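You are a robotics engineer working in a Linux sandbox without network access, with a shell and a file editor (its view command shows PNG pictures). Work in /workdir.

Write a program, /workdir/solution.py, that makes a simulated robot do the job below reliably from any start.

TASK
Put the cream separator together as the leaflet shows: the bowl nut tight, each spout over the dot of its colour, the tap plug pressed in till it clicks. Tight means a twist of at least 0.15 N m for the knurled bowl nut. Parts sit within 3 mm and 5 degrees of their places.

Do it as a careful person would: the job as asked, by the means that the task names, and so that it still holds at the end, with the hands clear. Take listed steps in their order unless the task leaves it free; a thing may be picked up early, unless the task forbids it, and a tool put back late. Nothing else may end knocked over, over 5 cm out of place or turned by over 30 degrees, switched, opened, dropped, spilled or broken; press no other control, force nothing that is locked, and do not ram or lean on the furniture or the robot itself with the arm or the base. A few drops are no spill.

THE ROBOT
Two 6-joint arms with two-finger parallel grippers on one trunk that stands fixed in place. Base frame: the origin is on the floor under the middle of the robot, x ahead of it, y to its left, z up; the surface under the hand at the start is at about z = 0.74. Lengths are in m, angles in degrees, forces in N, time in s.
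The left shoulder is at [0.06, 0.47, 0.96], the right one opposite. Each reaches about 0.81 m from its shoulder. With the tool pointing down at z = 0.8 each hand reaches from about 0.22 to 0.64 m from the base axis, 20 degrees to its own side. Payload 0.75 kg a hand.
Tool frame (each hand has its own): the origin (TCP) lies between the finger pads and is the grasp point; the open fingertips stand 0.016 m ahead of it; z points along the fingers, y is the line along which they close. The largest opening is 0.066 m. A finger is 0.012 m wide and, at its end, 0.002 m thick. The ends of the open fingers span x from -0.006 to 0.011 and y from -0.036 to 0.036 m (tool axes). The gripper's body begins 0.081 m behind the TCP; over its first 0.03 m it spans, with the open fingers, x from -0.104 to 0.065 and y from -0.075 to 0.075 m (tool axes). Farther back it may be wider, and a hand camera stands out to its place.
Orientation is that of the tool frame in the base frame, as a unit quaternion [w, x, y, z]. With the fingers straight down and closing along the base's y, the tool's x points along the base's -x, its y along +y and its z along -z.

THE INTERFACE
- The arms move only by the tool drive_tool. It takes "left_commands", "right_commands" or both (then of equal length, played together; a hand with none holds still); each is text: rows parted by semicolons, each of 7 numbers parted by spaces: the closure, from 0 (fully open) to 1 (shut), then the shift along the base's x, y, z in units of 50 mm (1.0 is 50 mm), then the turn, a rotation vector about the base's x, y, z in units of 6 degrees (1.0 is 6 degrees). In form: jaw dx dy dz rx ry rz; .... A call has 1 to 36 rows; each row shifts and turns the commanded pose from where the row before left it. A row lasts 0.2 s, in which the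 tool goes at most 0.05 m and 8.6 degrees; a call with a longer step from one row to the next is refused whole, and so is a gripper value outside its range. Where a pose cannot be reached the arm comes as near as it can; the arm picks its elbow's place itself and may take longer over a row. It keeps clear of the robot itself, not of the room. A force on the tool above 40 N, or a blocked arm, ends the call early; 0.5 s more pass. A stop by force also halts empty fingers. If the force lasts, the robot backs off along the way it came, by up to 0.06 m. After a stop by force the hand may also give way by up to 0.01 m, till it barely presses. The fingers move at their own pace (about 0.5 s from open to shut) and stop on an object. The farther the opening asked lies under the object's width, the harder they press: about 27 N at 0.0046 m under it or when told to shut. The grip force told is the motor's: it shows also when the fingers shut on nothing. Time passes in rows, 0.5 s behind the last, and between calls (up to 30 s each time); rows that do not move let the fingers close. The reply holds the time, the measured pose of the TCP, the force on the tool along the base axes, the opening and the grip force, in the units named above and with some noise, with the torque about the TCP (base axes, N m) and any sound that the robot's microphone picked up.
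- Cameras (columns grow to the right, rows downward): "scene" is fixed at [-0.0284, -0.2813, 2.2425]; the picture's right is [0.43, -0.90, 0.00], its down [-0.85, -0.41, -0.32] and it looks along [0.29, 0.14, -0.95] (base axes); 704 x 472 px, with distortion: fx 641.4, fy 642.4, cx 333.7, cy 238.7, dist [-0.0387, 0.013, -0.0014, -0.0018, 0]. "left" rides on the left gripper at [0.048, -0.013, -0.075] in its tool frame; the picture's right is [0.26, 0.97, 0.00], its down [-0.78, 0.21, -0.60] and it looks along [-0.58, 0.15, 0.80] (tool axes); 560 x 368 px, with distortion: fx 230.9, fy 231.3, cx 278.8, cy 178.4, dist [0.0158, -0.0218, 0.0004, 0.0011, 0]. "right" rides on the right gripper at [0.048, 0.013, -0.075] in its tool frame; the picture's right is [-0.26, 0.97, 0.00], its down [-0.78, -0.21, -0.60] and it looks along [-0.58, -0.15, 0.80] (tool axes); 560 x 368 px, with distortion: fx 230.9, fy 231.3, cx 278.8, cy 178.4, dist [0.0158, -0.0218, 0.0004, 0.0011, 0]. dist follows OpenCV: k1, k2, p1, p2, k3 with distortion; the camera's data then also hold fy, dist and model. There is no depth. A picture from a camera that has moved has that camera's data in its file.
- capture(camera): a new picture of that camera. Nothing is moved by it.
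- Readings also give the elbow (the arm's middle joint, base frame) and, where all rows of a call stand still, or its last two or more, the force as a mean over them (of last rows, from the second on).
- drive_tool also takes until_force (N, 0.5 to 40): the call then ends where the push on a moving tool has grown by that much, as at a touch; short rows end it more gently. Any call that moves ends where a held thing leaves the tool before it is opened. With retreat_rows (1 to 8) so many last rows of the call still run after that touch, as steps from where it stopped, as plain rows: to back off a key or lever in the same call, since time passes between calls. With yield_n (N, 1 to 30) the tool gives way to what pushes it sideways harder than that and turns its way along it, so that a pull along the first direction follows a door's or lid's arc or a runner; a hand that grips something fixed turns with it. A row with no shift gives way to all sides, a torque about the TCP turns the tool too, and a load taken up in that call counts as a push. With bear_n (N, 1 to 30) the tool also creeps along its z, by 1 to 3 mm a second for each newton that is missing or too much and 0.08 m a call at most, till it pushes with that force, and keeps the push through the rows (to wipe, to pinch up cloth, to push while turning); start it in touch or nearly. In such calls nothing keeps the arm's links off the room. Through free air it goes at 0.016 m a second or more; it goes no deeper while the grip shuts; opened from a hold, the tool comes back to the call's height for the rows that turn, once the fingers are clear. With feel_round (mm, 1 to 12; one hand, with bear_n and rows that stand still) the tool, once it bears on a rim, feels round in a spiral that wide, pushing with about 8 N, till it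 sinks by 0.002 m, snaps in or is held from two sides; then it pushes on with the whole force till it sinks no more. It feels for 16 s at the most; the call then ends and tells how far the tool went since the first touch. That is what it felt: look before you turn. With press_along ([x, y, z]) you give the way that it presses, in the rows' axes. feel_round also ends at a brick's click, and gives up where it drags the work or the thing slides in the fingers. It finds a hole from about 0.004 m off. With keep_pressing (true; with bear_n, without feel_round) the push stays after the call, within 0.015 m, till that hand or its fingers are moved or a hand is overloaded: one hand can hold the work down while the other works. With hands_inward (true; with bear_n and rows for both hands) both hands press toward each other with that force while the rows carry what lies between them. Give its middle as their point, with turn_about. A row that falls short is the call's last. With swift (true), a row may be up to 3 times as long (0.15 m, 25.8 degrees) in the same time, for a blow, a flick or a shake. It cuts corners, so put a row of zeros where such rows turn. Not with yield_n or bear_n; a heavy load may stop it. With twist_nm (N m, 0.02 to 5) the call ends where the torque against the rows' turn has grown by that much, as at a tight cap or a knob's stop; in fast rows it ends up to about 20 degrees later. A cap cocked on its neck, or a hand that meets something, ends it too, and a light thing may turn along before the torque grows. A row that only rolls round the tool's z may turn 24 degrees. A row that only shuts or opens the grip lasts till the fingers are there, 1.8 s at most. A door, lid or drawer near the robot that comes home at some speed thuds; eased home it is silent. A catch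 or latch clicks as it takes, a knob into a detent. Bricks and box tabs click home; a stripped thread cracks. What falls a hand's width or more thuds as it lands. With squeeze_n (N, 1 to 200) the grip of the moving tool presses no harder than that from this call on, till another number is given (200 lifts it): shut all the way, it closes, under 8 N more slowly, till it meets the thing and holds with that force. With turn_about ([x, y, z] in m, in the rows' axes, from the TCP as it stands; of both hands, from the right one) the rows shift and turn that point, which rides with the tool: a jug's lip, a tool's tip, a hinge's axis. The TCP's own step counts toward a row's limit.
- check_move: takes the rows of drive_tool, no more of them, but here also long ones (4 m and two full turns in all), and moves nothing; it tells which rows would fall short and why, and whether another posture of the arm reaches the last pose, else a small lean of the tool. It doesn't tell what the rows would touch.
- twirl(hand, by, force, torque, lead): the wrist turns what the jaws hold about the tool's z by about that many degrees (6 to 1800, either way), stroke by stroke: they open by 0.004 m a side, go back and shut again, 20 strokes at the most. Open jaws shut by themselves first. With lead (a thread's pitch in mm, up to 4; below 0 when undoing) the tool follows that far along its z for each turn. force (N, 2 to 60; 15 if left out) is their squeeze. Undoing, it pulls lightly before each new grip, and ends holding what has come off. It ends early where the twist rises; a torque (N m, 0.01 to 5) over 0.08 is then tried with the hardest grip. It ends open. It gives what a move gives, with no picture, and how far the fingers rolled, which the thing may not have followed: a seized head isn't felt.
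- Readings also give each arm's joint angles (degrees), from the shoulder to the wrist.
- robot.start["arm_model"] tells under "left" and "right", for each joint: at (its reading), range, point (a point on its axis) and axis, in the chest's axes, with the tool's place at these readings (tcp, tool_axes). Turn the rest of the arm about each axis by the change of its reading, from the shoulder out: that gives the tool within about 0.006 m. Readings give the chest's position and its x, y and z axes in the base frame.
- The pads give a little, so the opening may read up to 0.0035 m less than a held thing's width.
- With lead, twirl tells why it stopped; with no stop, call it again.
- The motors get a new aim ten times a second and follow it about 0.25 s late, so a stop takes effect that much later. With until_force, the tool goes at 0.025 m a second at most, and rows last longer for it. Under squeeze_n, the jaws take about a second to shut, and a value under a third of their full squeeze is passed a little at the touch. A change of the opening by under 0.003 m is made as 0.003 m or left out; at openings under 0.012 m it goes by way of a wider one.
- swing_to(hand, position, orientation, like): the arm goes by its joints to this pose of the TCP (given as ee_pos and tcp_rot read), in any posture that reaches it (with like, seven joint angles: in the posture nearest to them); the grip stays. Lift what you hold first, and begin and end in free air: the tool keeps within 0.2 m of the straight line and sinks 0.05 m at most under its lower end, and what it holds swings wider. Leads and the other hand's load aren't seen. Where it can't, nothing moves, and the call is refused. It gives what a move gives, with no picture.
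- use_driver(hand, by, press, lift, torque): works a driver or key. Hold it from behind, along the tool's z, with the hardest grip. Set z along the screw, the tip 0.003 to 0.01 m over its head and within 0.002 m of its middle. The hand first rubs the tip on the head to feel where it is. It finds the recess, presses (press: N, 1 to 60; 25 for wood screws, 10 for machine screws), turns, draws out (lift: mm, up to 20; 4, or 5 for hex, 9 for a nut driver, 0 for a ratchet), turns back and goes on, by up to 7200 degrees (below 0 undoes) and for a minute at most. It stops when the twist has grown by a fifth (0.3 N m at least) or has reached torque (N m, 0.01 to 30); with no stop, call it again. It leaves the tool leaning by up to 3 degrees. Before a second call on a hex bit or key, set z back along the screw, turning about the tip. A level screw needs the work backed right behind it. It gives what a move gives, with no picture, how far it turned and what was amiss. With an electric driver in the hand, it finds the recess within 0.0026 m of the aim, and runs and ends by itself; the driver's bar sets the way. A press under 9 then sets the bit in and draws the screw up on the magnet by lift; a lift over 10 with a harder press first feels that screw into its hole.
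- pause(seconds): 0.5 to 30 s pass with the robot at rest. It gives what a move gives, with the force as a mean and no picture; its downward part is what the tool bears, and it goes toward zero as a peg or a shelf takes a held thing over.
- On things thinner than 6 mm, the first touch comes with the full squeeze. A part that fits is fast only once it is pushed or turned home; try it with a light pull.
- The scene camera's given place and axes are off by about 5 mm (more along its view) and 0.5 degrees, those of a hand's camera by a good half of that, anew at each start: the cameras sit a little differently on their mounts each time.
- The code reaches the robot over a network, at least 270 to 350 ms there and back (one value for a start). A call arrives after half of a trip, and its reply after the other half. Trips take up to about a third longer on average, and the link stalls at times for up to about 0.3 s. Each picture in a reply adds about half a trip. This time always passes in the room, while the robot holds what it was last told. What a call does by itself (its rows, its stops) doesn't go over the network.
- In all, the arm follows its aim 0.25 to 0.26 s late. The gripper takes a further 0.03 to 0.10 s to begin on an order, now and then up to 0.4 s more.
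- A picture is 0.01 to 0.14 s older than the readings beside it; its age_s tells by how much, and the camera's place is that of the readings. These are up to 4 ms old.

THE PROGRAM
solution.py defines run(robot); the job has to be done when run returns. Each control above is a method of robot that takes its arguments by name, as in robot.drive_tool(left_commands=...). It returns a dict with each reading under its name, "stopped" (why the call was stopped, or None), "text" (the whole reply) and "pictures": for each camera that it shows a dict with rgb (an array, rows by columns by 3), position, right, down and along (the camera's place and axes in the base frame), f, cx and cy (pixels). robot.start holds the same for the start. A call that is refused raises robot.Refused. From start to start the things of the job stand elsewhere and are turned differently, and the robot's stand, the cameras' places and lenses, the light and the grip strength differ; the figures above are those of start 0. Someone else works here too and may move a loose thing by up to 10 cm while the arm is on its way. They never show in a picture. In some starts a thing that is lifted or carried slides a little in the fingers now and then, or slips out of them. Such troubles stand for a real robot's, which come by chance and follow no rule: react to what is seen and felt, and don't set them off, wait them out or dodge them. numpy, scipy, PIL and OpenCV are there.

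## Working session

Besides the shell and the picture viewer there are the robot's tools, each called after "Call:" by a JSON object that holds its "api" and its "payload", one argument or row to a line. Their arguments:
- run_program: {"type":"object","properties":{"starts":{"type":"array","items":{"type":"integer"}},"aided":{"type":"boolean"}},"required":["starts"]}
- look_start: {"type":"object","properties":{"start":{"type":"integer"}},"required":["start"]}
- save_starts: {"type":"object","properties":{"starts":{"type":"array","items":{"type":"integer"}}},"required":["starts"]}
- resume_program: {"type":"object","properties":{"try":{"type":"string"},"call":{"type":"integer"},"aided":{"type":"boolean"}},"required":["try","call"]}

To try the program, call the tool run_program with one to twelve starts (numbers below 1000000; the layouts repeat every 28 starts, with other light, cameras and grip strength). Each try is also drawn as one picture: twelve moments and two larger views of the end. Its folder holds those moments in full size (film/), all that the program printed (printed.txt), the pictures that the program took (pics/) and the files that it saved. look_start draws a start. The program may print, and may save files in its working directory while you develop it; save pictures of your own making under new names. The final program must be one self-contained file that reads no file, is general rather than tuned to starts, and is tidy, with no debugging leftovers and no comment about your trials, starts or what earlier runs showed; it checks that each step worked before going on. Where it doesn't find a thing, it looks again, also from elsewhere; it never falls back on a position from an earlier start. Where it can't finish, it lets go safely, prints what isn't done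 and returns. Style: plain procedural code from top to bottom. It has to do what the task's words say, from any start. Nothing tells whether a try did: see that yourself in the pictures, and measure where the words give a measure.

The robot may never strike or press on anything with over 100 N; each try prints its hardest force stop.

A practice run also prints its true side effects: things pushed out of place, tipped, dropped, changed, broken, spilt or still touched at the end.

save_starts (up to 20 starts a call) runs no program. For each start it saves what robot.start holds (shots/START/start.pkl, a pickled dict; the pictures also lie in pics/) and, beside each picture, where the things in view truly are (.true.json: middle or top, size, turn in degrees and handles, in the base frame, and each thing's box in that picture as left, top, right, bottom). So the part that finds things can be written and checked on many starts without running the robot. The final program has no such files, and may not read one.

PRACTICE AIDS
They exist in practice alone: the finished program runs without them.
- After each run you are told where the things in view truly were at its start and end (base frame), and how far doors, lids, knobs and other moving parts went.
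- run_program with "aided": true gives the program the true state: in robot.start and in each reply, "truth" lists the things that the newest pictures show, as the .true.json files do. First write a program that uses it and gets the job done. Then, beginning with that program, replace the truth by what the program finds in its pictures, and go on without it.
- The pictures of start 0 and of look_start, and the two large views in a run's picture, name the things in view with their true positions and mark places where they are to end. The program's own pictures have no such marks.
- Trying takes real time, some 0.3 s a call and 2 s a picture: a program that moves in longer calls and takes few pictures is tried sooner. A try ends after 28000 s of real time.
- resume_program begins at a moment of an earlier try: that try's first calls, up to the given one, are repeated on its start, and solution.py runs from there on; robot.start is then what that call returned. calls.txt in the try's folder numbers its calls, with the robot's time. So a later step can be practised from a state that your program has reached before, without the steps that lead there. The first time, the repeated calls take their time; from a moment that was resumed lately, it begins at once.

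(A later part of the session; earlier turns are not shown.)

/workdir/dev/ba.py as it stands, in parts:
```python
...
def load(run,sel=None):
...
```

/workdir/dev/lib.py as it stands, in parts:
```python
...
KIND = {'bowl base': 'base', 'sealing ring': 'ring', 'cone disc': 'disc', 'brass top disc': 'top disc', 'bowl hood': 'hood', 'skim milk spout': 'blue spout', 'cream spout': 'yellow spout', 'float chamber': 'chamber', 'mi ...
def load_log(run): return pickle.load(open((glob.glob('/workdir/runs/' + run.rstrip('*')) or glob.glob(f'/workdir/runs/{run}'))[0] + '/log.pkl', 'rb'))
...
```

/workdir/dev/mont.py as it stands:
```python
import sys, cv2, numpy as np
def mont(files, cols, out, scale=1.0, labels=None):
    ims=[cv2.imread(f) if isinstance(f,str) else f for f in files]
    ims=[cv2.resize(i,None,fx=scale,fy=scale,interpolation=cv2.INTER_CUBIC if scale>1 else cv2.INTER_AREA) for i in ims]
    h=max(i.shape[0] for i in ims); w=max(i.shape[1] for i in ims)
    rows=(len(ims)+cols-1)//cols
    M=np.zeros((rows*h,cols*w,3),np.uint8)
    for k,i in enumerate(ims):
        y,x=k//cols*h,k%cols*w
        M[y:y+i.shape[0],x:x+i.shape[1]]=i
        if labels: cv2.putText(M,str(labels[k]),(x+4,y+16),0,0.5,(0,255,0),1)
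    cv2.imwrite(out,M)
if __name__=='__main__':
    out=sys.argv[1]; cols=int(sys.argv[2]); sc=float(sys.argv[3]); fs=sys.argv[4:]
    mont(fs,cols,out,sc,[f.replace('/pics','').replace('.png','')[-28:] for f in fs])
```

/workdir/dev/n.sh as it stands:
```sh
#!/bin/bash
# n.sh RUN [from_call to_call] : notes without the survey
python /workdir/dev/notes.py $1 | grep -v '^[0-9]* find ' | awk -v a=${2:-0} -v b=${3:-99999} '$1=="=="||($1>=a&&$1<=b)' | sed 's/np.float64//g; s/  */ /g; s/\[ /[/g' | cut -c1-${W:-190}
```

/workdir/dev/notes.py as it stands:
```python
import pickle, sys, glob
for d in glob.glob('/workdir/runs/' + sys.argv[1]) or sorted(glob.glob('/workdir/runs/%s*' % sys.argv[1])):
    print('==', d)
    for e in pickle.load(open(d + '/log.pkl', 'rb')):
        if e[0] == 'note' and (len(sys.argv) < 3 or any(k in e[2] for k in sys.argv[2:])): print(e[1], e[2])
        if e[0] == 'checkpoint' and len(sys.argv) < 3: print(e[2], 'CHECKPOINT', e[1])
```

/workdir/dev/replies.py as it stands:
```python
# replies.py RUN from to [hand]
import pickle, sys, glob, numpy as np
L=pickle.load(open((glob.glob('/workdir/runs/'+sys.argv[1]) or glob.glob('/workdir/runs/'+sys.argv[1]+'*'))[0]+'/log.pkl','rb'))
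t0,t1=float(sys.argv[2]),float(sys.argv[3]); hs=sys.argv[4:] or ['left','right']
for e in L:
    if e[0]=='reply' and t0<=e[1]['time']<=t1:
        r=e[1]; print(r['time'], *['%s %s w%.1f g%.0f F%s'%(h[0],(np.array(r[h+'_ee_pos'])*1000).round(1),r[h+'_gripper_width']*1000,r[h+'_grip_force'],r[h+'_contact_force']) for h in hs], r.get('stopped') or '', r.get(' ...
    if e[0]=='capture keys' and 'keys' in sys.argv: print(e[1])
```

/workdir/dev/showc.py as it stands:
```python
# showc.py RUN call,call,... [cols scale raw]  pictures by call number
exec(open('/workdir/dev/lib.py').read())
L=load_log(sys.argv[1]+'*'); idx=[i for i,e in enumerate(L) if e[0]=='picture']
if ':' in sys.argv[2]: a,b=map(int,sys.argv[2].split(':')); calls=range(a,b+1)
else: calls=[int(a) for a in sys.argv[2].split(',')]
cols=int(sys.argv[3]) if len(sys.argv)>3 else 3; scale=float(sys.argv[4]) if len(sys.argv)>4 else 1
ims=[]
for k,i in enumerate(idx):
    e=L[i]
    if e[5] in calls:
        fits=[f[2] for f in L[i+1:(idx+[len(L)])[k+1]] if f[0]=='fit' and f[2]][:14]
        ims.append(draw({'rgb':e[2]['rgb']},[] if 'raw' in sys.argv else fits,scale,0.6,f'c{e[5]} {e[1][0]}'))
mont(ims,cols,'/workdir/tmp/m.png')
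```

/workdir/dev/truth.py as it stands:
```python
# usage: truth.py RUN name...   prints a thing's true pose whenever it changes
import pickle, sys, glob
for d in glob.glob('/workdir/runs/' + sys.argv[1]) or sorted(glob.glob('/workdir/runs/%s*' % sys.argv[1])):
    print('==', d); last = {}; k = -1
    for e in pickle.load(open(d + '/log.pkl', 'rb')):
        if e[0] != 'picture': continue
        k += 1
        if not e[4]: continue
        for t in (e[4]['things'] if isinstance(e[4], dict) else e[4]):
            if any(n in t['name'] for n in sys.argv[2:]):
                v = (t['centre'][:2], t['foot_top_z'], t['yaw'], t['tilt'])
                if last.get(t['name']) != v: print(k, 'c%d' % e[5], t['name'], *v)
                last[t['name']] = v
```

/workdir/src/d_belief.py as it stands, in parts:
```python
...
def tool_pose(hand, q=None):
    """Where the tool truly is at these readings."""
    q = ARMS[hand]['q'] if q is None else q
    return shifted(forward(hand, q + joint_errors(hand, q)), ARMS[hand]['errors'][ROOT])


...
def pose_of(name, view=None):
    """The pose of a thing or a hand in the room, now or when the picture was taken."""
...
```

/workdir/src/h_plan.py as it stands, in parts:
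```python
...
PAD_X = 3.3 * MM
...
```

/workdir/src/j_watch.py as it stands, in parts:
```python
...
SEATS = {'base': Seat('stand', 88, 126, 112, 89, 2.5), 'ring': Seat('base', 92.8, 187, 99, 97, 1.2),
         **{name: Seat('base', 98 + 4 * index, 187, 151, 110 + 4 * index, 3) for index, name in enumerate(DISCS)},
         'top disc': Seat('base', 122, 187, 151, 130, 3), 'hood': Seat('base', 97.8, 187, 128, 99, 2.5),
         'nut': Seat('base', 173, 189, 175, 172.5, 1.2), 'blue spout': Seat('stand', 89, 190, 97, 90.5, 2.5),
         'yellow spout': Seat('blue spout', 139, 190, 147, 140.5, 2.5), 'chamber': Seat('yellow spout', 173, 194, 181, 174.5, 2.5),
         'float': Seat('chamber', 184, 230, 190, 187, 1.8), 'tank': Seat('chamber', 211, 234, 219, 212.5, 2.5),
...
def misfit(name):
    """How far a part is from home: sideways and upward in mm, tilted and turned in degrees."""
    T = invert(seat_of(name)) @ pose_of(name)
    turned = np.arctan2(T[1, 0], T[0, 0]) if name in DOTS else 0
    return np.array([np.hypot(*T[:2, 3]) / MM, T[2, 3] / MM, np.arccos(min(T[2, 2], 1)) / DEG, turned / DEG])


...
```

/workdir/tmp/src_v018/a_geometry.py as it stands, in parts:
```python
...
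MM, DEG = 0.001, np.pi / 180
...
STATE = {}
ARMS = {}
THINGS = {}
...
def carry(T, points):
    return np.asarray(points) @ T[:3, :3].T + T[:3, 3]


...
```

View /workdir/tmp/m.png

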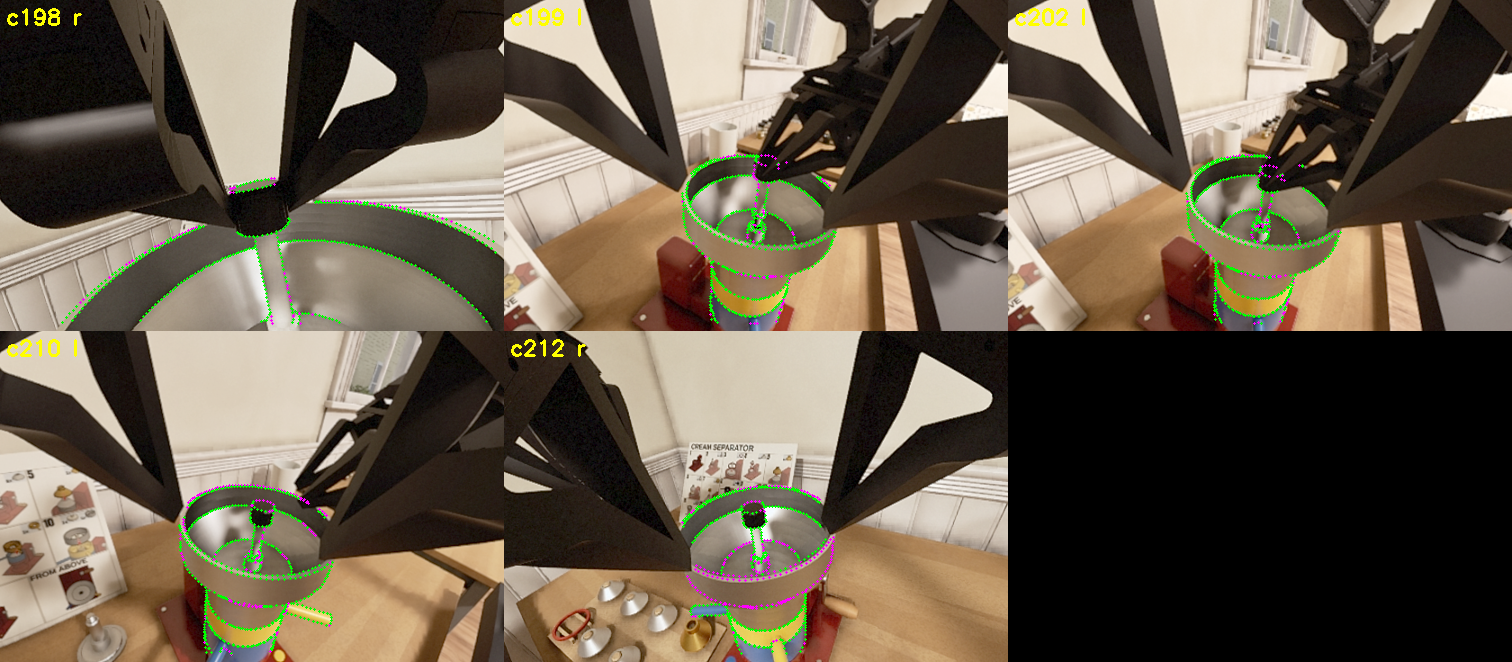

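```bash
cd /workdir; cat dev/lib.py; cat > dev/t32.py <<'E'
# believed minus true yaw of the spouts after each picture
exec(open('/workdir/dev/lib.py').read())
for run in sys.argv[1:]:
    L=load_log(run); pics=[e for e in L if e[0]=='picture']; print('==',run)
    out={'blue spout':[], 'yellow spout':[]}
    for e,nxt in zip(pics,pics[1:]):
        a,t,s=nxt[3]; ARMS.clear(); ARMS.update(a); THINGS.clear(); THINGS.update(t); STATE.update(s)
        things=e[4]['things'] if isinstance(e[4],dict) else e[4] or []
        nt=nxt[4]['things'] if isinstance(nxt[4],dict) else nxt[4] or []
        for name,key in (('blue spout','skim'),('yellow spout','cream spout')):
            tr=[x for x in nt if key in x['name']]
            if name in THINGS and tr and not THINGS[name]['lost'] and nxt[5]<100:
                T=pose_of(name); yaw=np.arctan2(T[1,0],T[0,0])/DEG; p=THINGS[name]['parent']
                out[name].append('c%d%s:%+.1f'%(nxt[5],'' if p is None else p[0].upper(),(yaw-tr[0]['yaw']+180)%360-180))
    for k,v in out.items(): print(k,' '.join(v[:22]))
E
OMP_NUM_THREADS=1 python dev/t32.py 021_start2 021_start3 021_start6 021_start10 021_start27 022_start10 022_start9
```

```text
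import sys, glob, json, types
sys.path.insert(0, '/workdir/dev')
from mont import mont
for _f in sorted(glob.glob('/workdir/src/*.py')):
    exec(compile(open(_f).read(), _f, 'exec'))
    if 'a_geo' in _f: exec(open('/workdir/dev/dbg.py').read())
def restore(snap):
    a, t, s = copy.deepcopy(snap); ARMS.clear(); ARMS.update(a); THINGS.clear(); THINGS.update(t); STATE.update(s); STATE['P'] = STATE['P'].astype(float)
def draw(view, fits, scale=2, gamma=0.7, text=None):
    im = cv2.resize((255 * (view['rgb'][..., ::-1] / 255.) ** gamma).astype(np.uint8), None, fx=scale, fy=scale, interpolation=cv2.INTER_CUBIC)
    for f in fits:
        if f:
            for u, g in zip(*f['drawn']): cv2.circle(im, tuple(int(x) for x in np.rint((u + .5) * scale - .5)), 1, (0, 255, 0) if g > 0.4 else (255, 0, 255), -1)
    im = cv2.rotate(im, cv2.ROTATE_180)
    if text: cv2.putText(im, text, (6, 24), 0, 0.7, (0, 255, 255), 2)
    return im
KIND = {'bowl base': 'base', 'sealing ring': 'ring', 'cone disc': 'disc', 'brass top disc': 'top disc', 'bowl hood': 'hood', 'skim milk spout': 'blue spout', 'cream spout': 'yellow spout', 'float chamber': 'chamber', 'milk float': 'float', 'milk tank': 'tank', 'knurled bowl nut': 'nut', 'tap plug': 'plug', 'tap stand': 'holder'}
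def load_log(run): return pickle.load(open((glob.glob('/workdir/runs/' + run.rstrip('*')) or glob.glob(f'/workdir/runs/{run}'))[0] + '/log.pkl', 'rb'))
def survey_views(L, n=12):
    P = [e for e in L if e[0] == 'picture'][:n]; restore(P[0][3]); V = []
    for e in P:
        for h in SIDE: ARMS[h]['q'] = e[3][0][h]['q']; ARMS[h]['width'] = e[3][0][h]['width']
        V.append(make_view(e[1], e[2]))
    return V
def overlay(view, names=None, scale=2, text=None, gamma=0.7):
    fits = []
    for name in names or THINGS:
        if THINGS[name]['lost']: continue
        T = predict(view, name)[0]
        if T[2, 3] < -0.1 or np.linalg.norm(T[:3, 3]) > 0.6: continue
        p, t = visible_edges(view, THINGS[name]['kind'], T); p = p[uncovered(view, name, carry(T, p))]
        fits.append({'drawn': (project(view, carry(T, p)), np.ones(len(p)))})
    return draw(view, fits, scale, gamma, text)
def plot(xs, ys, cs=None, title='', size=(330, 220), ylim=None, ystep=0.5):
    im = np.full((size[1], size[0], 3), 255, np.uint8); xs = np.asarray(xs, float); ys = np.asarray(ys, float)
    lo, hi = ylim or (ys.min() - 1e-3, ys.max() + 1e-3)
    X = lambda x: int(30 + (x - xs.min()) / (np.ptp(xs) + 1e-9) * (size[0] - 36)); Y = lambda y: int(size[1] - 6 - (y - lo) / (hi - lo) * (size[1] - 26))
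    for g in np.arange(np.ceil(lo / ystep) * ystep, hi, ystep):
        cv2.line(im, (30, Y(g)), (size[0], Y(g)), (220, 220, 220)); cv2.putText(im, '%g' % round(g, 3), (0, Y(g) + 3), 0, 0.35, (0, 0, 0))
    for i, (x, y) in enumerate(zip(xs, ys)): cv2.circle(im, (X(x), Y(y)), 2, (0, 0, 0) if cs is None else cs[i], -1)
    cv2.putText(im, title, (32, 13), 0, 0.45, (0, 0, 0)); return im
== 021_start2
blue spout c28:+0.5 c30:+0.3 c34R:+1.3 c37R:-1.4 c39R:-1.9 c42R:-1.5 c43R:-1.7 c46R:-0.2 c49S:-0.4 c50S:+1.4 c52S:+1.4 c54S:+1.4 c60S:+1.4 c62S:+1.4 c63S:+1.3 c66S:+1.3 c67S:+1.3 c70S:+1.3 c74S:+1.4 c76S:+1.0 c78S:+1.0 c79S:+0.5
yellow spout c28:+1.0 c30:+1.0 c34:+1.0 c37:+1.0 c39:+1.0 c42:+1.0 c43:+1.0 c46:+1.0 c49:+1.0 c50:+1.0 c52:+1.0 c54:+2.2 c60R:+5.5 c62R:+7.3 c63R:+7.4 c66R:+6.7 c67R:+6.9 c70R:+7.2 c74S:+7.4 c76S:+0.9 c78S:+0.6 c79S:+0.7
== 021_start3
blue spout c28:-0.3 c30:-0.2 c34R:+1.3 c37R:-0.2 c39R:-0.8 c42R:-1.4 c43R:-1.7 c46R:-0.2 c49S:-0.4 c50S:+0.1 c52S:+1.1 c53S:+1.1 c54S:+1.1 c59S:+1.1 c62S:+1.1 c64S:+1.1 c70S:+1.1 c72S:+1.1 c74S:+1.0 c77S:+0.9 c78S:+0.9 c81S:+0.9
yellow spout c28:+0.2 c30:+0.2 c34:+0.2 c37:+0.2 c39:+0.2 c42:+0.2 c43:+0.2 c46:+0.2 c49:+0.2 c50:+0.2 c52:+1.2 c62:+0.6 c64:+1.2 c70R:+7.5 c72R:+6.4 c74R:+6.4 c77R:+6.2 c78R:+6.2 c81R:+4.3 c83R:+2.4 c86R:+2.3 c89S:+2.4
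== 021_start6
blue spout c28:-0.6 c30:-0.6 c35:-0.6 c37:-0.6 c44:-0.6 c46:-1.2 c50R:+0.6 c52R:-1.2 c54R:-0.9 c57R:-0.6 c58R:-0.7 c61R:+0.3 c64S:+0.1 c65S:+0.1 c67S:-0.0 c69S:-0.0 c74S:-0.0 c76S:-0.1 c77S:-0.2 c80S:-0.1 c81S:-0.1 c84S:-0.1
yellow spout c28:-0.0 c30:-0.0 c35:-0.0 c37:-0.0 c44:-0.2 c46:-0.3 c50:-0.3 c52:-0.3 c54:-0.3 c57:-0.2 c58:-0.2 c61:-0.1 c64:-0.1 c65:-0.1 c67:-0.1 c69:+1.4 c74R:+5.7 c76R:+5.6 c77R:+5.4 c80R:+6.0 c81R:+6.0 c84R:+6.7
== 021_start10
blue spout c28:-1.1 c36:-1.5 c38:-1.7 c42R:-1.0 c44R:-1.7 c46R:-2.8 c49R:-1.7 c50R:-1.9 c53R:-0.6 c56S:-0.6 c57S:-0.4 c58S:-0.4 c59S:-0.4 c60S:-0.4 c62S:-1.2 c64S:-1.2 c72S:-1.2 c74S:-1.2 c76S:-0.9 c79S:-0.9 c80S:-0.9 c83S:-0.9
yellow spout c28:-0.9 c29:-0.9 c30:-0.9 c34:-0.9 c36:-0.9 c38:-0.9 c42:-0.9 c44:-0.9 c46:-0.9 c49:-0.9 c50:-0.9 c53:-0.9 c56:-0.9 c57:-0.9 c58:-0.9 c59:-0.9 c60:-0.9 c62:-0.9 c64:-0.1 c72R:+5.6 c74R:+5.1 c76R:+4.3
== 021_start27
blue spout c28:-0.7 c29:-0.7 c30:-0.7 c35:-0.7 c37:-0.7 c39:-0.7 c43:-0.7 c45:-0.7 c52:-0.7 c54:-0.7 c60R:-2.8 c62R:-2.0 c63R:-2.1 c66R:-2.1 c67R:-2.2 c70R:-3.6 c74S:-3.1 c75S:-0.2 c78S:+0.1 c84S:-1.1 c86S:-1.1 c88S:-1.1
yellow spout c28:-0.1 c29:-0.1 c30:-0.1 c35:-0.1 c37:-0.1 c39:-0.1 c43:-0.1 c45:-0.1 c52:-0.2 c54:-0.2 c60:-0.2 c62:-0.2 c63:-0.2 c66:-0.2 c67:-0.2 c70:-0.2 c74:-0.2 c75:-0.2 c78:-0.1 c84:-0.2 c86:-0.2 c88:-0.5
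== 022_start10
blue spout c28:-1.2 c30:-1.3 c34R:-0.6 c36R:-1.8 c38R:-2.2 c41R:-2.8 c42R:-3.0 c45R:-0.9 c48S:-0.9 c50S:-1.4 c52S:-1.4 c58S:-1.4 c60S:-1.4 c61S:-1.2 c64S:-1.2 c65S:-1.1 c68S:-1.2 c70S:-1.2 c74S:-1.2 c76S:-1.2 c82S:-0.2 c83S:-0.2
yellow spout c28:-1.0 c30:-1.0 c34:-1.0 c36:-1.0 c38:-1.0 c41:-1.0 c42:-1.0 c45:-0.9 c48:-0.9 c50:-0.9 c52:-0.3 c58R:+4.6 c60R:+4.9 c61R:+4.7 c64R:+4.6 c65R:+4.9 c68R:+5.7 c70R:+5.8 c74R:+5.8 c76R:+5.7 c82R:+8.4 c83R:+8.9
== 022_start9
blue spout c28:-0.1 c36:-0.5 c38:-1.2 c44R:-0.5 c46R:-1.8 c48R:-2.0 c51R:+0.4 c52R:+0.1 c55R:-0.3 c58S:-0.6 c60S:-1.4 c62S:-1.4 c68S:-1.4 c71S:-1.4 c72S:-1.4 c75S:-1.4 c76S:-1.5 c79S:-1.5 c81S:-1.5 c85S:-16.5 c87S:-16.5 c91S:-15.5
yellow spout c28:-0.6 c29:-0.7 c30:-0.7 c34:-0.7 c36:-0.7 c38:-0.6 c44:-0.6 c46:-0.6 c48:-0.6 c51:-0.6 c52:-0.5 c55:-0.6 c58:-0.6 c60:-0.6 c62:-0.4 c68R:-0.2 c71R:-0.1 c72R:-0.1 c75R:+0.1 c76R:+0.1 c79R:-0.6 c81R:-0.8
```

```bash
cd /workdir; cat > dev/t33.py <<'E'
# true yaw of a held cup against the jaws' closing line
exec(open('/workdir/dev/lib.py').read())
rows=collections.defaultdict(list)
for d in sorted(sum([glob.glob('/workdir/runs/%s*'%r) for r in sys.argv[1:]],[])):
    try: L=pickle.load(open(d+'/log.pkl','rb'))
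    except Exception: continue
    pics=[e for e in L if e[0]=='picture']; seen=set()
    for e,nxt in zip(pics,pics[1:]):
        a,t,s=e[3]; ARMS.clear(); ARMS.update(a); THINGS.clear(); THINGS.update(t); STATE.update(s)
        things=e[4]['things'] if isinstance(e[4],dict) else e[4] or []
        for x in things:
            name=KIND.get(x['name'])
            if name in ('blue spout','yellow spout','chamber','tank') and THINGS.get(name,{}).get('parent') in ARMS and x['foot_top_z'][0]>0.83 and x['tilt']<2:
                h=THINGS[name]['parent']
                if ARMS[h]['width']>0.008: continue
                R=tool_pose(h)[:3,:3]; y=R[:,1]; c=np.array(x['centre'][:2]); 
                padw=carry(tool_pose(h),[PAD_X,0,0.008]); out=padw[:2]-pose_of(name)[:2,3]
                if y[:2]@out<0: y=-y
                ang=(np.arctan2(y[1],y[0])/DEG-x['yaw'])%360; rad=(np.arctan2(out[1],out[0])/DEG-x['yaw'])%360
                rows[name,d[-12:]].append((round(ang,1),round(rad,1)))
for k,v in sorted(rows.items()):
    v=np.array(v); groups=collections.defaultdict(list)
    for a,r in v: groups[round(a/4)].append((a,r))
    print(k,' '.join('%.1f(%.1f)x%d'%(*np.mean(g,0),len(g)) for g in groups.values()))
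E
OMP_NUM_THREADS=1 python dev/t33.py 021 022 018 2>&1 | tail -70
```

```text
('blue spout', '/018_start13') 166.8(164.9)x2
('blue spout', '/018_start15') 74.8(74.6)x4
('blue spout', '/018_start17') 76.3(75.5)x2
('blue spout', '/018_start18') 134.5(133.9)x6 133.9(133.1)x2
('blue spout', '/018_start23') 59.6(58.4)x2
('blue spout', '/018_start24') 73.8(73.7)x3 74.3(74.2)x4
('blue spout', '/018_start27') 10.8(12.1)x4
('blue spout', '/021_start10') 74.4(74.2)x3 73.5(73.7)x1
('blue spout', '/021_start27') 148.3(147.2)x5
('blue spout', '/022_start10') 74.6(74.1)x4
('blue spout', '/022_start27') 149.7(148.4)x4
('blue spout', 's/018_start0') 348.2(346.3)x4
('blue spout', 's/018_start2') 60.2(59.3)x2
('blue spout', 's/018_start7') 89.8(90.8)x2 91.0(91.5)x2
('blue spout', 's/021_start2') 60.9(60.0)x4
('blue spout', 's/021_start3') 76.1(75.8)x4
('blue spout', 's/021_start6') 75.7(75.1)x4
('blue spout', 's/022_start2') 62.2(61.0)x2 61.8(60.8)x2
('blue spout', 's/022_start3') 76.5(76.4)x4
('blue spout', 's/022_start6') 74.9(74.6)x4
('blue spout', 's/022_start9') 74.0(73.8)x1 74.4(74.5)x3
('chamber', '/018_start15') 352.1(352.6)x5
('chamber', '/018_start18') 353.9(356.2)x4 354.1(356.3)x1
('chamber', '/018_start24') 6.7(5.9)x5
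('chamber', '/021_start10') 184.2(183.5)x5
('chamber', '/021_start27') 281.4(282.2)x5
('chamber', 's/018_start0') 205.2(203.7)x5
('chamber', 's/021_start2') 122.6(125.0)x2 121.9(124.4)x1
('chamber', 's/021_start3') 194.4(195.4)x4 193.5(194.4)x1
('chamber', 's/021_start6') 269.8(270.3)x3 270.1(270.6)x2
('tank', '/018_start18') 193.3(191.8)x7 184.5(184.2)x6 186.9(187.2)x6
('tank', '/021_start10') 309.5(307.4)x4 310.2(308.3)x1
('tank', 's/021_start2') 278.3(275.4)x5
('tank', 's/021_start6') 9.0(10.4)x5
('yellow spout', '/018_start15') 91.8(91.2)x5
('yellow spout', '/018_start18') 92.2(93.9)x5
('yellow spout', '/018_start24') 80.2(79.6)x5
('yellow spout', '/021_start10') 110.3(109.3)x3 109.7(108.6)x2
('yellow spout', '/021_start27') 282.2(283.2)x4 281.9(282.9)x1
('yellow spout', '/022_start10') 109.8(109.1)x5 112.2(111.7)x5 114.2(113.7)x1 119.6(120.2)x12 123.0(122.9)x8 126.8(126.5)x3 132.7(132.8)x8 135.8(136.6)x18 140.1(140.4)x3 144.4(143.9)x9 148.4(148.5)x4 152.7(153.4)x10 155.3(156.1)x10 160.4(160.5)x3 164.3(163.9)x7
('yellow spout', '/022_start27') 283.3(283.8)x12 279.3(279.1)x63 277.5(276.4)x33
('yellow spout', 's/018_start0') 62.4(61.6)x3
('yellow spout', 's/021_start2') 80.8(80.9)x5
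('yellow spout', 's/021_start3') 112.3(111.4)x7
('yellow spout', 's/021_start6') 80.2(80.6)x5
('yellow spout', 's/022_start2') 81.7(82.5)x30 82.8(83.8)x74
('yellow spout', 's/022_start3') 279.2(278.9)x93 282.1(283.6)x1 277.6(276.4)x12
('yellow spout', 's/022_start6') 81.2(81.7)x15 83.9(84.9)x18 88.4(88.7)x15 92.0(92.3)x2 96.6(96.4)x5 99.3(99.7)x8 104.3(104.8)x12 112.2(111.9)x10 116.3(116.7)x8 119.4(120.4)x10 122.5(123.0)x5
('yellow spout', 's/022_start9') 15.1(15.6)x13 18.1(18.4)x1 12.2(12.8)x6
```

```bash
cd /workdir; cat > dev/t34.py <<'E'
# believed against true height of cups over their seats
exec(open('/workdir/dev/lib.py').read())
HOME={'blue spout':.829,'yellow spout':.879,'chamber':.913,'tank':.951,'plug':.963,'float':.924}
for d in sorted(sum([glob.glob('/workdir/runs/%s*'%r) for r in sys.argv[1:]],[])):
    L=pickle.load(open(d+'/log.pkl','rb')); rows=collections.defaultdict(list)
    for e in L:
        if e[0]!='picture': continue
        a,t,s=e[3]; ARMS.clear(); ARMS.update(a); THINGS.clear(); THINGS.update(t); STATE.update(s)
        things=e[4]['things'] if isinstance(e[4],dict) else e[4] or []
        for x in things:
            name=KIND.get(x['name'])
            if name in HOME and THINGS.get(name,{}).get('parent') and abs(x['foot_top_z'][0]-HOME[name])<0.016 and x['tilt']<2:
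                true=(x['foot_top_z'][0]-HOME[name])/MM; seat=SEATS[name]; z=pose_of(name)[2,3]
                rel=(z-pose_of(seat.onto)[2,3])/MM-(seat.home-(SEATS[seat.onto].home if seat.onto in SEATS else 0))
                rows[name[:4],'held' if THINGS[name]['parent'] in ARMS else 'on'].append((misfit(name)[1]-true, rel-true))
    print(d[-12:],' | '.join('%s %s n%d %.1f±%.1f rel %.1f±%.1f'%(*k,len(v),np.mean(v,0)[0],np.std(v,0)[0],np.mean(v,0)[1],np.std(v,0)[1]) for k,v in rows.items() if len(v)>1))
E
OMP_NUM_THREADS=1 python dev/t34.py 021 022
```

```text
/021_start10 blue held n3 1.6±0.6 rel 1.6±0.6 | blue on n74 0.3±0.4 rel 0.3±0.4 | yell held n3 2.2±0.3 rel 1.4±0.3 | yell on n61 0.6±0.3 rel 0.4±0.2 | cham held n3 1.3±0.4 rel 0.2±0.3 | cham on n50 0.7±0.1 rel 0.2±0.2 | floa held n3 2.6±0.3 rel 1.8±0.3 | floa on n27 2.4±1.2 rel 1.7±1.2 | tank held n3 1.6±0.5 rel 0.8±0.5 | tank on n18 0.7±0.2 rel -0.1±0.2
s/021_start2 blue held n3 1.5±0.4 rel 1.5±0.4 | blue on n88 0.2±0.3 rel 0.2±0.3 | yell held n3 1.6±0.8 rel 0.6±0.8 | yell on n78 0.4±0.3 rel 0.2±0.2 | cham held n3 1.3±1.5 rel 0.6±1.5 | cham on n63 0.5±0.1 rel 0.2±0.2 | floa held n3 3.0±0.2 rel 2.4±0.2 | floa on n46 2.4±0.4 rel 1.9±0.4 | tank held n3 1.0±0.5 rel 0.4±0.5 | tank on n23 0.4±1.1 rel -0.1±1.1 | plug held n5 -0.3±0.4 rel -1.2±0.4 | plug on n3 0.3±0.8 rel -0.5±0.8
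/021_start24 
/021_start27 blue held n3 0.9±0.1 rel 0.9±0.1 | blue on n47 0.7±0.5 rel 0.7±0.5 | yell held n3 1.2±0.1 rel -0.0±0.1 | yell on n35 0.6±0.2 rel 0.2±0.4 | cham held n3 1.3±0.6 rel 0.6±0.6 | cham on n18 0.9±0.2 rel 0.3±0.2
s/021_start3 blue held n3 1.6±0.4 rel 1.6±0.4 | blue on n97 0.3±0.4 rel 0.3±0.4 | yell held n5 1.8±0.8 rel 1.0±0.8 | yell on n33 0.9±0.3 rel 0.5±0.2 | cham held n3 1.8±0.4 rel 0.9±0.4 | cham on n13 0.9±0.3 rel 0.1±0.3
s/021_start6 blue held n3 1.6±0.7 rel 1.6±0.7 | blue on n136 0.2±0.3 rel 0.2±0.3 | yell held n3 1.9±0.2 rel 0.9±0.3 | yell on n41 0.6±0.2 rel 0.2±0.2 | cham held n3 1.1±0.4 rel 0.4±0.4 | cham on n27 0.5±0.1 rel 0.0±0.2 | floa held n3 2.8±0.1 rel 2.2±0.1 | floa on n16 1.5±0.4 rel 0.9±0.4 | tank held n3 1.8±0.1 rel 1.3±0.1 | tank on n7 1.0±0.4 rel 0.5±0.4
/022_start10 blue held n3 1.5±0.6 rel 1.5±0.6 | blue on n137 1.5±0.4 rel 1.5±0.4 | yell held n127 2.1±1.5 rel 0.6±1.5
s/022_start2 blue held n3 1.5±0.6 rel 1.5±0.6 | blue on n139 1.2±0.1 rel 1.2±0.1 | yell held n124 2.0±2.0 rel 0.8±2.0
/022_start27 blue held n3 1.1±0.5 rel 1.1±0.5 | blue on n137 0.7±0.1 rel 0.7±0.1 | yell held n131 1.4±1.7 rel 0.7±1.7
s/022_start3 blue held n3 1.0±0.5 rel 1.0±0.5 | blue on n138 0.9±0.4 rel 0.8±0.4 | yell held n129 1.9±1.8 rel 1.0±1.8
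s/022_start6 blue held n3 1.6±0.6 rel 1.6±0.6 | blue on n136 0.8±0.2 rel 0.8±0.2 | yell held n129 1.9±1.4 rel 1.1±1.4
s/022_start9 blue held n3 1.3±1.2 rel 1.3±1.2 | blue on n28 0.4±0.1 rel 0.4±0.1 | yell held n22 1.7±1.8 rel 1.2±1.8
```

```bash
cd /workdir; W=170 dev/n.sh 021_start10 0 30 | head; W=170 dev/n.sh 021_start10 160 400 | grep -v -E 'pipe|turned|post' | tail -22; W=170 dev/n.sh 021_start24 | head -60
```

```text
== /workdir/runs/021_start10
26 leaflet 0.63 [240.8 253.3 -0. ]
26 dots -0.75 3.35
26 leaflet 0.66 [242.8 252.5 -0.1]
26 plug score 0.70 [757.5 357.5 749.7] [-1. 0.1 0.1]
26 CHECKPOINT survey
26 DONE bring the plug within reach 
26 CHECKPOINT 0 bring the plug within reach
26 plan blue spout right 15 0.61
28 take look blue spout None [0. 0. 0. 0. 0. 0.]
179 take look tank 0.88 [0.2 0. -0. -0. 0. -0. ]
182 closed [-0.1 -0.7 -0. ] after [0.6 -1.9 -0. ] width 2.80 33.00
184 sight tank 0.75 moved [-3.3 0.7 0.5 -0.3 -0.1 0.8] [None, None, None, None, None] w 2.80
187 sight tank 0.73 moved [-0.1 0.2 0. -0.5 -0. -0.7] [None, None, None, None, None] w 2.80
189 watch l tank 0.74 [None, None, 0.88, 0.64, 0.69] [2.3 30. 0.3 0. ] [2. 30.4 0.1 0. ]
191 sight tank 0.78 moved [-0. -0.1 -0.1 -0.2 -0.1 -0.6] [None, None, None, None, None] w 2.80
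192 watch l tank 0.68 [None, None, 0.87, 0.75, None] [0.6 10.9 0.3 0. ] [0.4 10.5 0.4 0. ]
193 down to 4.00 [1.1 -0.9 1.8] [1.6, 1.6, 3.0]
194 down to 1.50 [-0.5 0.3 0.8] [9.4, 8.8, 1.1]
195 watch l tank 0.68 [None, None, 0.82, None, None] [0.6 0.8 0.1 0. ] [0.4 0.9 0.2 0. ]
198 inspect l tank 0.70 [None, None, 0.84, None, None] [0.6 0.5 0.1 0. ]
198 DONE fit the tank [('skim milk ', [0.386, -0.074], [0.829, 0.887], 127.0, 0), ('cream spou', [0.387, -0.126], [0.879, 0.921], -127.0, 0), ('milk tank', [0.406, -0.099
198 CHECKPOINT 8 fit the tank
206 DONE set the spouts over their dots 
206 CHECKPOINT 9 set the spouts over their dots
206 TROUBLE fit_part ('plug',) no hand can bring it home 
210 TROUBLE fit_part ('plug',) no hand can bring it home 
214 TROUBLE fit_part ('plug',) no hand can bring it home 
218 TROUBLE fit_part ('plug',) no hand can bring it home 
222 TROUBLE fit_part ('plug',) no hand can bring it home 
226 TROUBLE fit_part ('plug',) no hand can bring it home 
228 CRASH Traceback (most recent call last):
== /workdir/runs/021_start24
26 leaflet 0.69 [234.4 314.2 0. ]
26 dots 0.50 0.59
26 leaflet 0.69 [235.5 321. -0. ]
26 plug score 0.84 [265. -222.5 753.5] [-1. -0.3 -0. ]
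26 CHECKPOINT survey
26 relay plug right -90 43 3.45 ((0.9644541018180784), 'r', 50) [490.4 -304.6 746.3]
28 take look plug None [0. 0. 0. 0. 0. 0.]
28 TROUBLE lay_out_plug () a part is no longer where it was 
36 search plug right [270. -250. 1000.]
36 plug score 0.92 [285. -217.5 753.6] [0.9 0.4 0.2]
36 found plug [248. -232.8 744.7]
36 relay plug right 80 43 3.29 ((0.902212126818338), 'r', 50) [409.6 -264.6 746.3]
38 take look plug None [0. 0. 0. 0. 0. 0.]
38 TROUBLE lay_out_plug () a part is no longer where it was 
44 search plug right [270. -100. 1000.]
44 plug score 0.79 [282.5 -220. 753.6] [0.9 0.3 0.2]
44 found plug [243.9 -230.4 744.7]
44 relay plug right 90 43 4.13 ((0.902087740606151), 'r', 50) [409.6 -264.6 746.3]
46 take look plug 0.46 [5.5 -0.1 -0.9 -1.7 5.3 0.1]
48 take look plug 0.55 [-0.8 -0.4 0.5 1.7 -0.5 1.2]
52 TROUBLE lay_out_plug () stopped in row 2 (right hand): the force on the tool passed its limit at 46 N (the readings are from after the stop); the commanded pose is now
58 relay plug right 90 43 4.45 ((0.903054495879185), 'r', 50) [409.6 -264.6 746.3]
60 take look plug 0.59 [-0.1 0.2 0.7 -4. 0.3 0.8]
62 take look plug 0.54 [1. 0. -0.8 0.5 -1.4 0.5]
67 TROUBLE lay_out_plug () stopped in row 2 (right hand): the force on the tool passed its limit at 40 N (the readings are from after the stop); the commanded pose is now
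73 relay plug right 90 43 4.91 ((0.9030087937660224), 'r', 50) [409.6 -264.6 746.3]
75 take look plug 0.59 [-1. -0. -0.1 -0.6 1. 1. ]
77 take look plug 0.53 [1.4 0.4 -3. 3.9 -2.3 0.9]
82 closed [0.1 -0.2 -1.9] after [-1.5 0.3 -3.4] width 21.40 0.10
82 TROUBLE lay_out_plug () the grip missed it 
93 relay plug right 90 43 5.13 ((0.9033619477305452), 'r', 50) [409.6 -264.6 746.3]
95 take look plug None [0. 0. 0. 0. 0. 0.]
95 TROUBLE lay_out_plug () a part is no longer where it was 
97 CRASH Traceback (most recent call last):
```

```bash
cd /workdir; cat dev/t26.py dev/t28.py dev/t29.py dev/t30.py; ls tmp/snap_*
```

```text
# plans of all parts on logged surveys
exec(open('/workdir/dev/lib.py').read())
for run in sys.argv[2:]:
    L=load_log(run); V=survey_views(L,max(12,len([e for e in L if e[0]=='picture'])-1) if run.startswith('019') else 12); THINGS.clear(); STATE['P']=STATE['P'][:50,:50]; STATE['rack']=[]; STATE['leaflet']=[]; LOG.clear(); learn_table_colour(V[:12])
    find_all(V); find_dots(V); find_leaflet(V); note_rack(); find_plug(V); pickle.dump(snapshot(),open('/workdir/tmp/snap_%s.pkl'%run.split('start')[1],'wb'))
    print(run,[n for n in THINGS if not known(n)],[e[2] for e in LOG if e[0]=='note' and e[2][:4] in ('dots','leaf','plug')],flush=True)
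# plans for every part
exec(open('/workdir/dev/lib.py').read())
def tell(name):
    H=foreseen(name,homing); P=foreseen(name,picking,H,pose_of(name)); d=P[0] if P else None
    txt='%s '%name.replace('disc ','d').replace(' spout','')[:3]+('%s%d:%.1f'%(d['hand'][0],d['tilt'],d['cost']) if d else 'None')
    direct=d['cost'] if d else np.inf; p=None
    if H and direct>H[0]['cost']+4:
        p=plan_relay(name,H,direct-1); txt+=' relay '+('%s%d@%d:%.1f>%.1f%s%d'%(p['hand'][0],p['tilt'],p['grip'].height,p['cost'],*p['onward']) if p else 'NONE')
    return txt,direct,p
only=sys.argv[2].split(',') if len(sys.argv)>2 else list(SEATS)
for n in sys.argv[1].split(','):
    restore(pickle.load(open('/workdir/tmp/snap_%s.pkl'%n,'rb'))); line=[]; t0=time.time()
    for name in SEATS:
        if not known(name): continue
        if name=='blue spout' and known('plug') and 'plug' in only:
            txt,_,p=tell('plug'); line.append(txt)
            if p: THINGS['plug']['T']=p['goal']
        if name in only:
            txt,c,_=tell(name)
            if name not in DISCS[1:5] or c>4: line.append(txt)
        believe(name,invert(pose_of('stand'))@seat_of(name),np.zeros(6),'stand')
        if name=='nut' and name in only:
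            try: s=plan_strokes(); line.append('STR %s %s %d'%(s['hand'][0],s['tilt'],round(s['stroke']/DEG)))
            except RuntimeError as e: line.append('STR NONE')
    print(n,(pose_of('stand')[:2,3]*100).round().astype(int),'%.0fs'%(time.time()-t0),', '.join(line),flush=True)
# top view of a layout with free spots
exec(open('/workdir/dev/lib.py').read())
ims=[]
for n in sys.argv[1].split(','):
    restore(pickle.load(open('/workdir/tmp/snap_%s.pkl'%n,'rb')))
    S=0.55; im=np.full((int(620*S),int(1250*S),3),255,np.uint8)
    px=lambda p:(int((0.6-p[1])*1000*S),int((0.8-p[0])*1000*S))
    for back,half in furniture():
        T=invert(back); c=carry(T,np.array([[1,1,-1],[1,-1,-1],[-1,-1,-1],[-1,1,-1]])*half)
        cv2.polylines(im,[np.array([px(p) for p in c])],True,(150,150,150))
    for name in THINGS:
        if not known(name): continue
        T=pose_of(name)
        if name=='plug': cv2.line(im,px(T[:3,3]),px(carry(T,0.082*UP)),(0,0,255),3); cv2.circle(im,px(carry(T,0.073*UP)),6,(0,0,0),-1)
        else:
            cv2.circle(im,px(T[:3,3]),int(footprint(name)[1]*1000*S),(200,100,0),1); cv2.putText(im,name[:3],px(T[:3,3]+[0,0.02,0]),0,0.35,(0,0,0))
        if name in DOTS: cv2.line(im,px(T[:3,3]),px(carry(T,[0.117,0,0])),(200,100,0),2)
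    for name in list(SEATS)[:11]: believe(name,invert(pose_of('stand'))@seat_of(name),np.zeros(6),'stand')
    for i,s in enumerate(free_spots('plug')): cv2.putText(im,str(i),px(s),0,0.45,(0,160,0))
    cv2.putText(im,n,(5,20),0,0.7,(0,0,0),2); ims.append(im)
mont(ims,2,'/workdir/tmp/m.png')
# why a plug cannot be picked: best room among reachable poses
exec(open('/workdir/dev/lib.py').read())
for n in sys.argv[1].split(','):
    restore(pickle.load(open('/workdir/tmp/snap_%s.pkl'%n,'rb'))); start=pose_of('plug'); s=pose_of('stand')[:3,3]
    print('==',n,'tip',((start[:3,3]-s)*1000).round(),'head',((carry(start,.073*UP)-s)*1000).round())
    for name in list(SEATS)[:11]: believe(name,invert(pose_of('stand'))@seat_of(name),np.zeros(6),'stand')
    P=picking('plug',all_holds('plug'),start); print('  picks',[(h['hand'][0],h['grip'].height,h['tilt'],round(float(h['cost']),1)) for h in P[:4]])
    out=[]
    for h in all_holds('plug'):
        g=h['grip']
        for skew in [0,-20,20,-40,40,-55,55,-70,70] if g.height<60 else [0]:
            sw=frame(g.height*MM*UP,turn(skew*DEG*start[2,:3]))@frame(-g.height*MM*UP)
            for k,T in enumerate(h['poses']):
                W=start@sw@T
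                if W[2,2]>0: continue
                c=max(posture_cost(readings_for(h['hand'],X)) for X in (W,backed(W,.05)))
                if c<np.inf:
                    B=hand_balls(g.opening*MM); st=[W,backed(W,.02),backed(W,.05),shifted(W,.005*UP)]
                    r=gaps(st,B,['plug']); 
                    if r.min()>-0.02: out.append((r.min(),c,h['hand'][0],g.height,h['tilt'],skew,round(np.arccos(-W[2,2])/DEG),round(np.arcsin(W[2,1])/DEG),r.argmin(),st[r.argmin()],B))
    for o in sorted(out,key=lambda o:-o[0])[:5]:
        rb=[gaps([o[9]],b[None],['plug'])[0] for b in o[10]]
        print('  room %.1f post %.1f'%(o[0]*1000,o[1]),o[2:9],'ball',(o[10][np.argmin(rb)]*1000).round())
tmp/snap_0.pkl
tmp/snap_10.pkl
tmp/snap_11.pkl
tmp/snap_12.pkl
tmp/snap_13.pkl
tmp/snap_14.pkl
tmp/snap_15.pkl
tmp/snap_16.pkl
tmp/snap_17.pkl
tmp/snap_18.pkl
tmp/snap_19.pkl
tmp/snap_2.pkl
tmp/snap_23.pkl
tmp/snap_24.pkl
tmp/snap_25.pkl
tmp/snap_26.pkl
tmp/snap_27.pkl
tmp/snap_3.pkl
tmp/snap_4.pkl
tmp/snap_5.pkl
tmp/snap_6.pkl
tmp/snap_7.pkl
tmp/snap_8.pkl
tmp/snap_9.pkl
```

```bash
cd /workdir; python dev/truth.py 021_start10 plug 'tap stand' | head; python dev/truth.py 019_start10 plug | head -3; python dev/truth.py 021_start24 plug 'tap stand'| head -20; python dev/showc.py 021_start24 28,38,46,48,53,62 3 0.9
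```

```text
== /workdir/runs/021_start10
== /workdir/runs/019_start10
== /workdir/runs/021_start24
8 c20 tap plug [0.278, -0.217] [0.732, 0.776] -163.0 76
```

View /workdir/tmp/m.png

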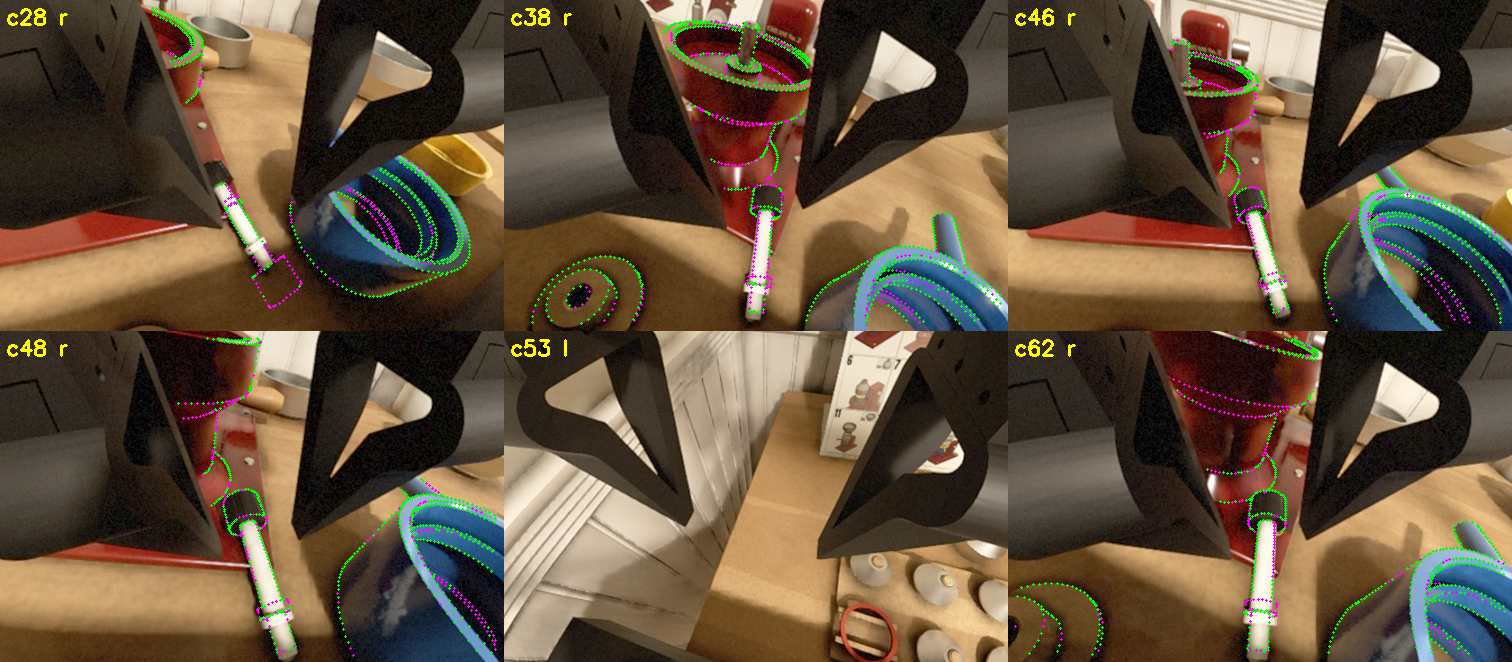

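```bash
cd /workdir; python - <<'E'
import json, glob
for s in range(0,30):
    out=[]
    for f in sorted(glob.glob(f'shots/{s}/pics/*.true.json')):
        d=json.load(open(f)); th=d['things'] if isinstance(d,dict) else d
        for t in th:
            if 'plug' in t['name'] or 'tap' in t['name']: out.append((f.split('_')[-1][:5],t['name'],{k:v for k,v in t.items() if k not in('name',)}))
    print(s,str(out)[:230])
E
ls shots/10 shots/10/pics; python dev/replies.py 021_start24 95 125 right
```

```text
0 []
1 []
2 []
3 []
4 []
5 []
6 []
7 []
8 []
9 []
10 []
11 [('left.', 'tap plug', {'centre': [0.324, -0.106, 0.754], 'size': [0.024, 0.024, 0.082], 'yaw': 145.0, 'tilt': 93, 'foot_top_z': [0.738, 0.77]}), ('right', 'tap plug', {'centre': [0.324, -0.106, 0.754], 'size': [0.024, 0.024, 0.08
12 []
13 []
14 []
15 []
16 []
17 []
18 []
19 []
20 [('left.', 'tap stand', {'centre': [0.31, 0.0, 0.75], 'size': [0.048, 0.048, 0.02], 'yaw': -90.0, 'tilt': 0, 'foot_top_z': [0.74, 0.76], 'box': [19, -58, 62, -19]}), ('right', 'tap stand', {'centre': [0.31, 0.0, 0.75], 'size': [0.
21 []
22 []
23 []
24 []
25 []
26 []
27 []
28 []
29 []
shots/10:
pics
start.pkl

shots/10/pics:
000_left.json
000_left.png
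000_left.true.json
000_right.json
000_right.png
000_right.true.json
000_scene.json
000_scene.png
000_scene.true.json
96.9 r [ 264.6 -251.1 1001.9] w66.0 g0 F[7.1, 8.3, 0.1]  
109.3 r [ 272.  -211.9  819. ] w36.0 g0 F[2.3, 0.4, 4.7]  
112.5 r [ 271.6 -212.2  818.3] w36.0 g0 F[0.2, 0.1, 3.9]  
113.7 r [ 271.6 -211.6  817.9] w36.0 g0 F[4.1, 6.5, -1.3]  
118.7 r [ 266.7 -106.6 1001.3] w66.0 g0 F[0.2, -2.2, -8.4]  
```

```bash
cd /workdir; python - <<'E'
import cv2, numpy as np
ims=[]
for s in (10,20,21,22,1,24):
    im=cv2.imread(f'shots/{s}/pics/000_scene.png'); ims.append(cv2.putText(cv2.resize(im[40:330,130:560],None,fx=1.6,fy=1.6,interpolation=cv2.INTER_CUBIC),str(s),(5,25),0,0.9,(0,255,255),2))
cv2.imwrite('tmp/m.png',np.vstack([np.hstack(ims[i:i+2]) for i in (0,2,4)]))
E
cat shots/10/pics/000_scene.true.json | head -c 600
```

```text
{"time_s": 0.0, "things": [{"name": "bowl base", "centre": [0.539, 0.072, 0.783], "size": [0.07, 0.07, 0.087], "yaw": -109.0, "tilt": 0, "foot_top_z": [0.74, 0.827], "box": [225, 206, 259, 249]}, {"name": "sealing ring", "centre": [0.278, 0.357, 0.76], "size": [0.07, 0.07, 0.005], "yaw": -94.0, "tilt": 0, "foot_top_z": [0.758, 0.763], "box": [135, 380, 180, 423]}, {"name": "cone disc", "centre": [0.272, 0.267, 0.772], "size": [0.06, 0.06, 0.024], "yaw": -94.0, "tilt": 0, "foot_top_z": [0.759, 0.784], "box": [192, 361, 227, 393]}, {"name": "cone disc", "centre": [0.267, 0.177, 0.772], "size": [
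```

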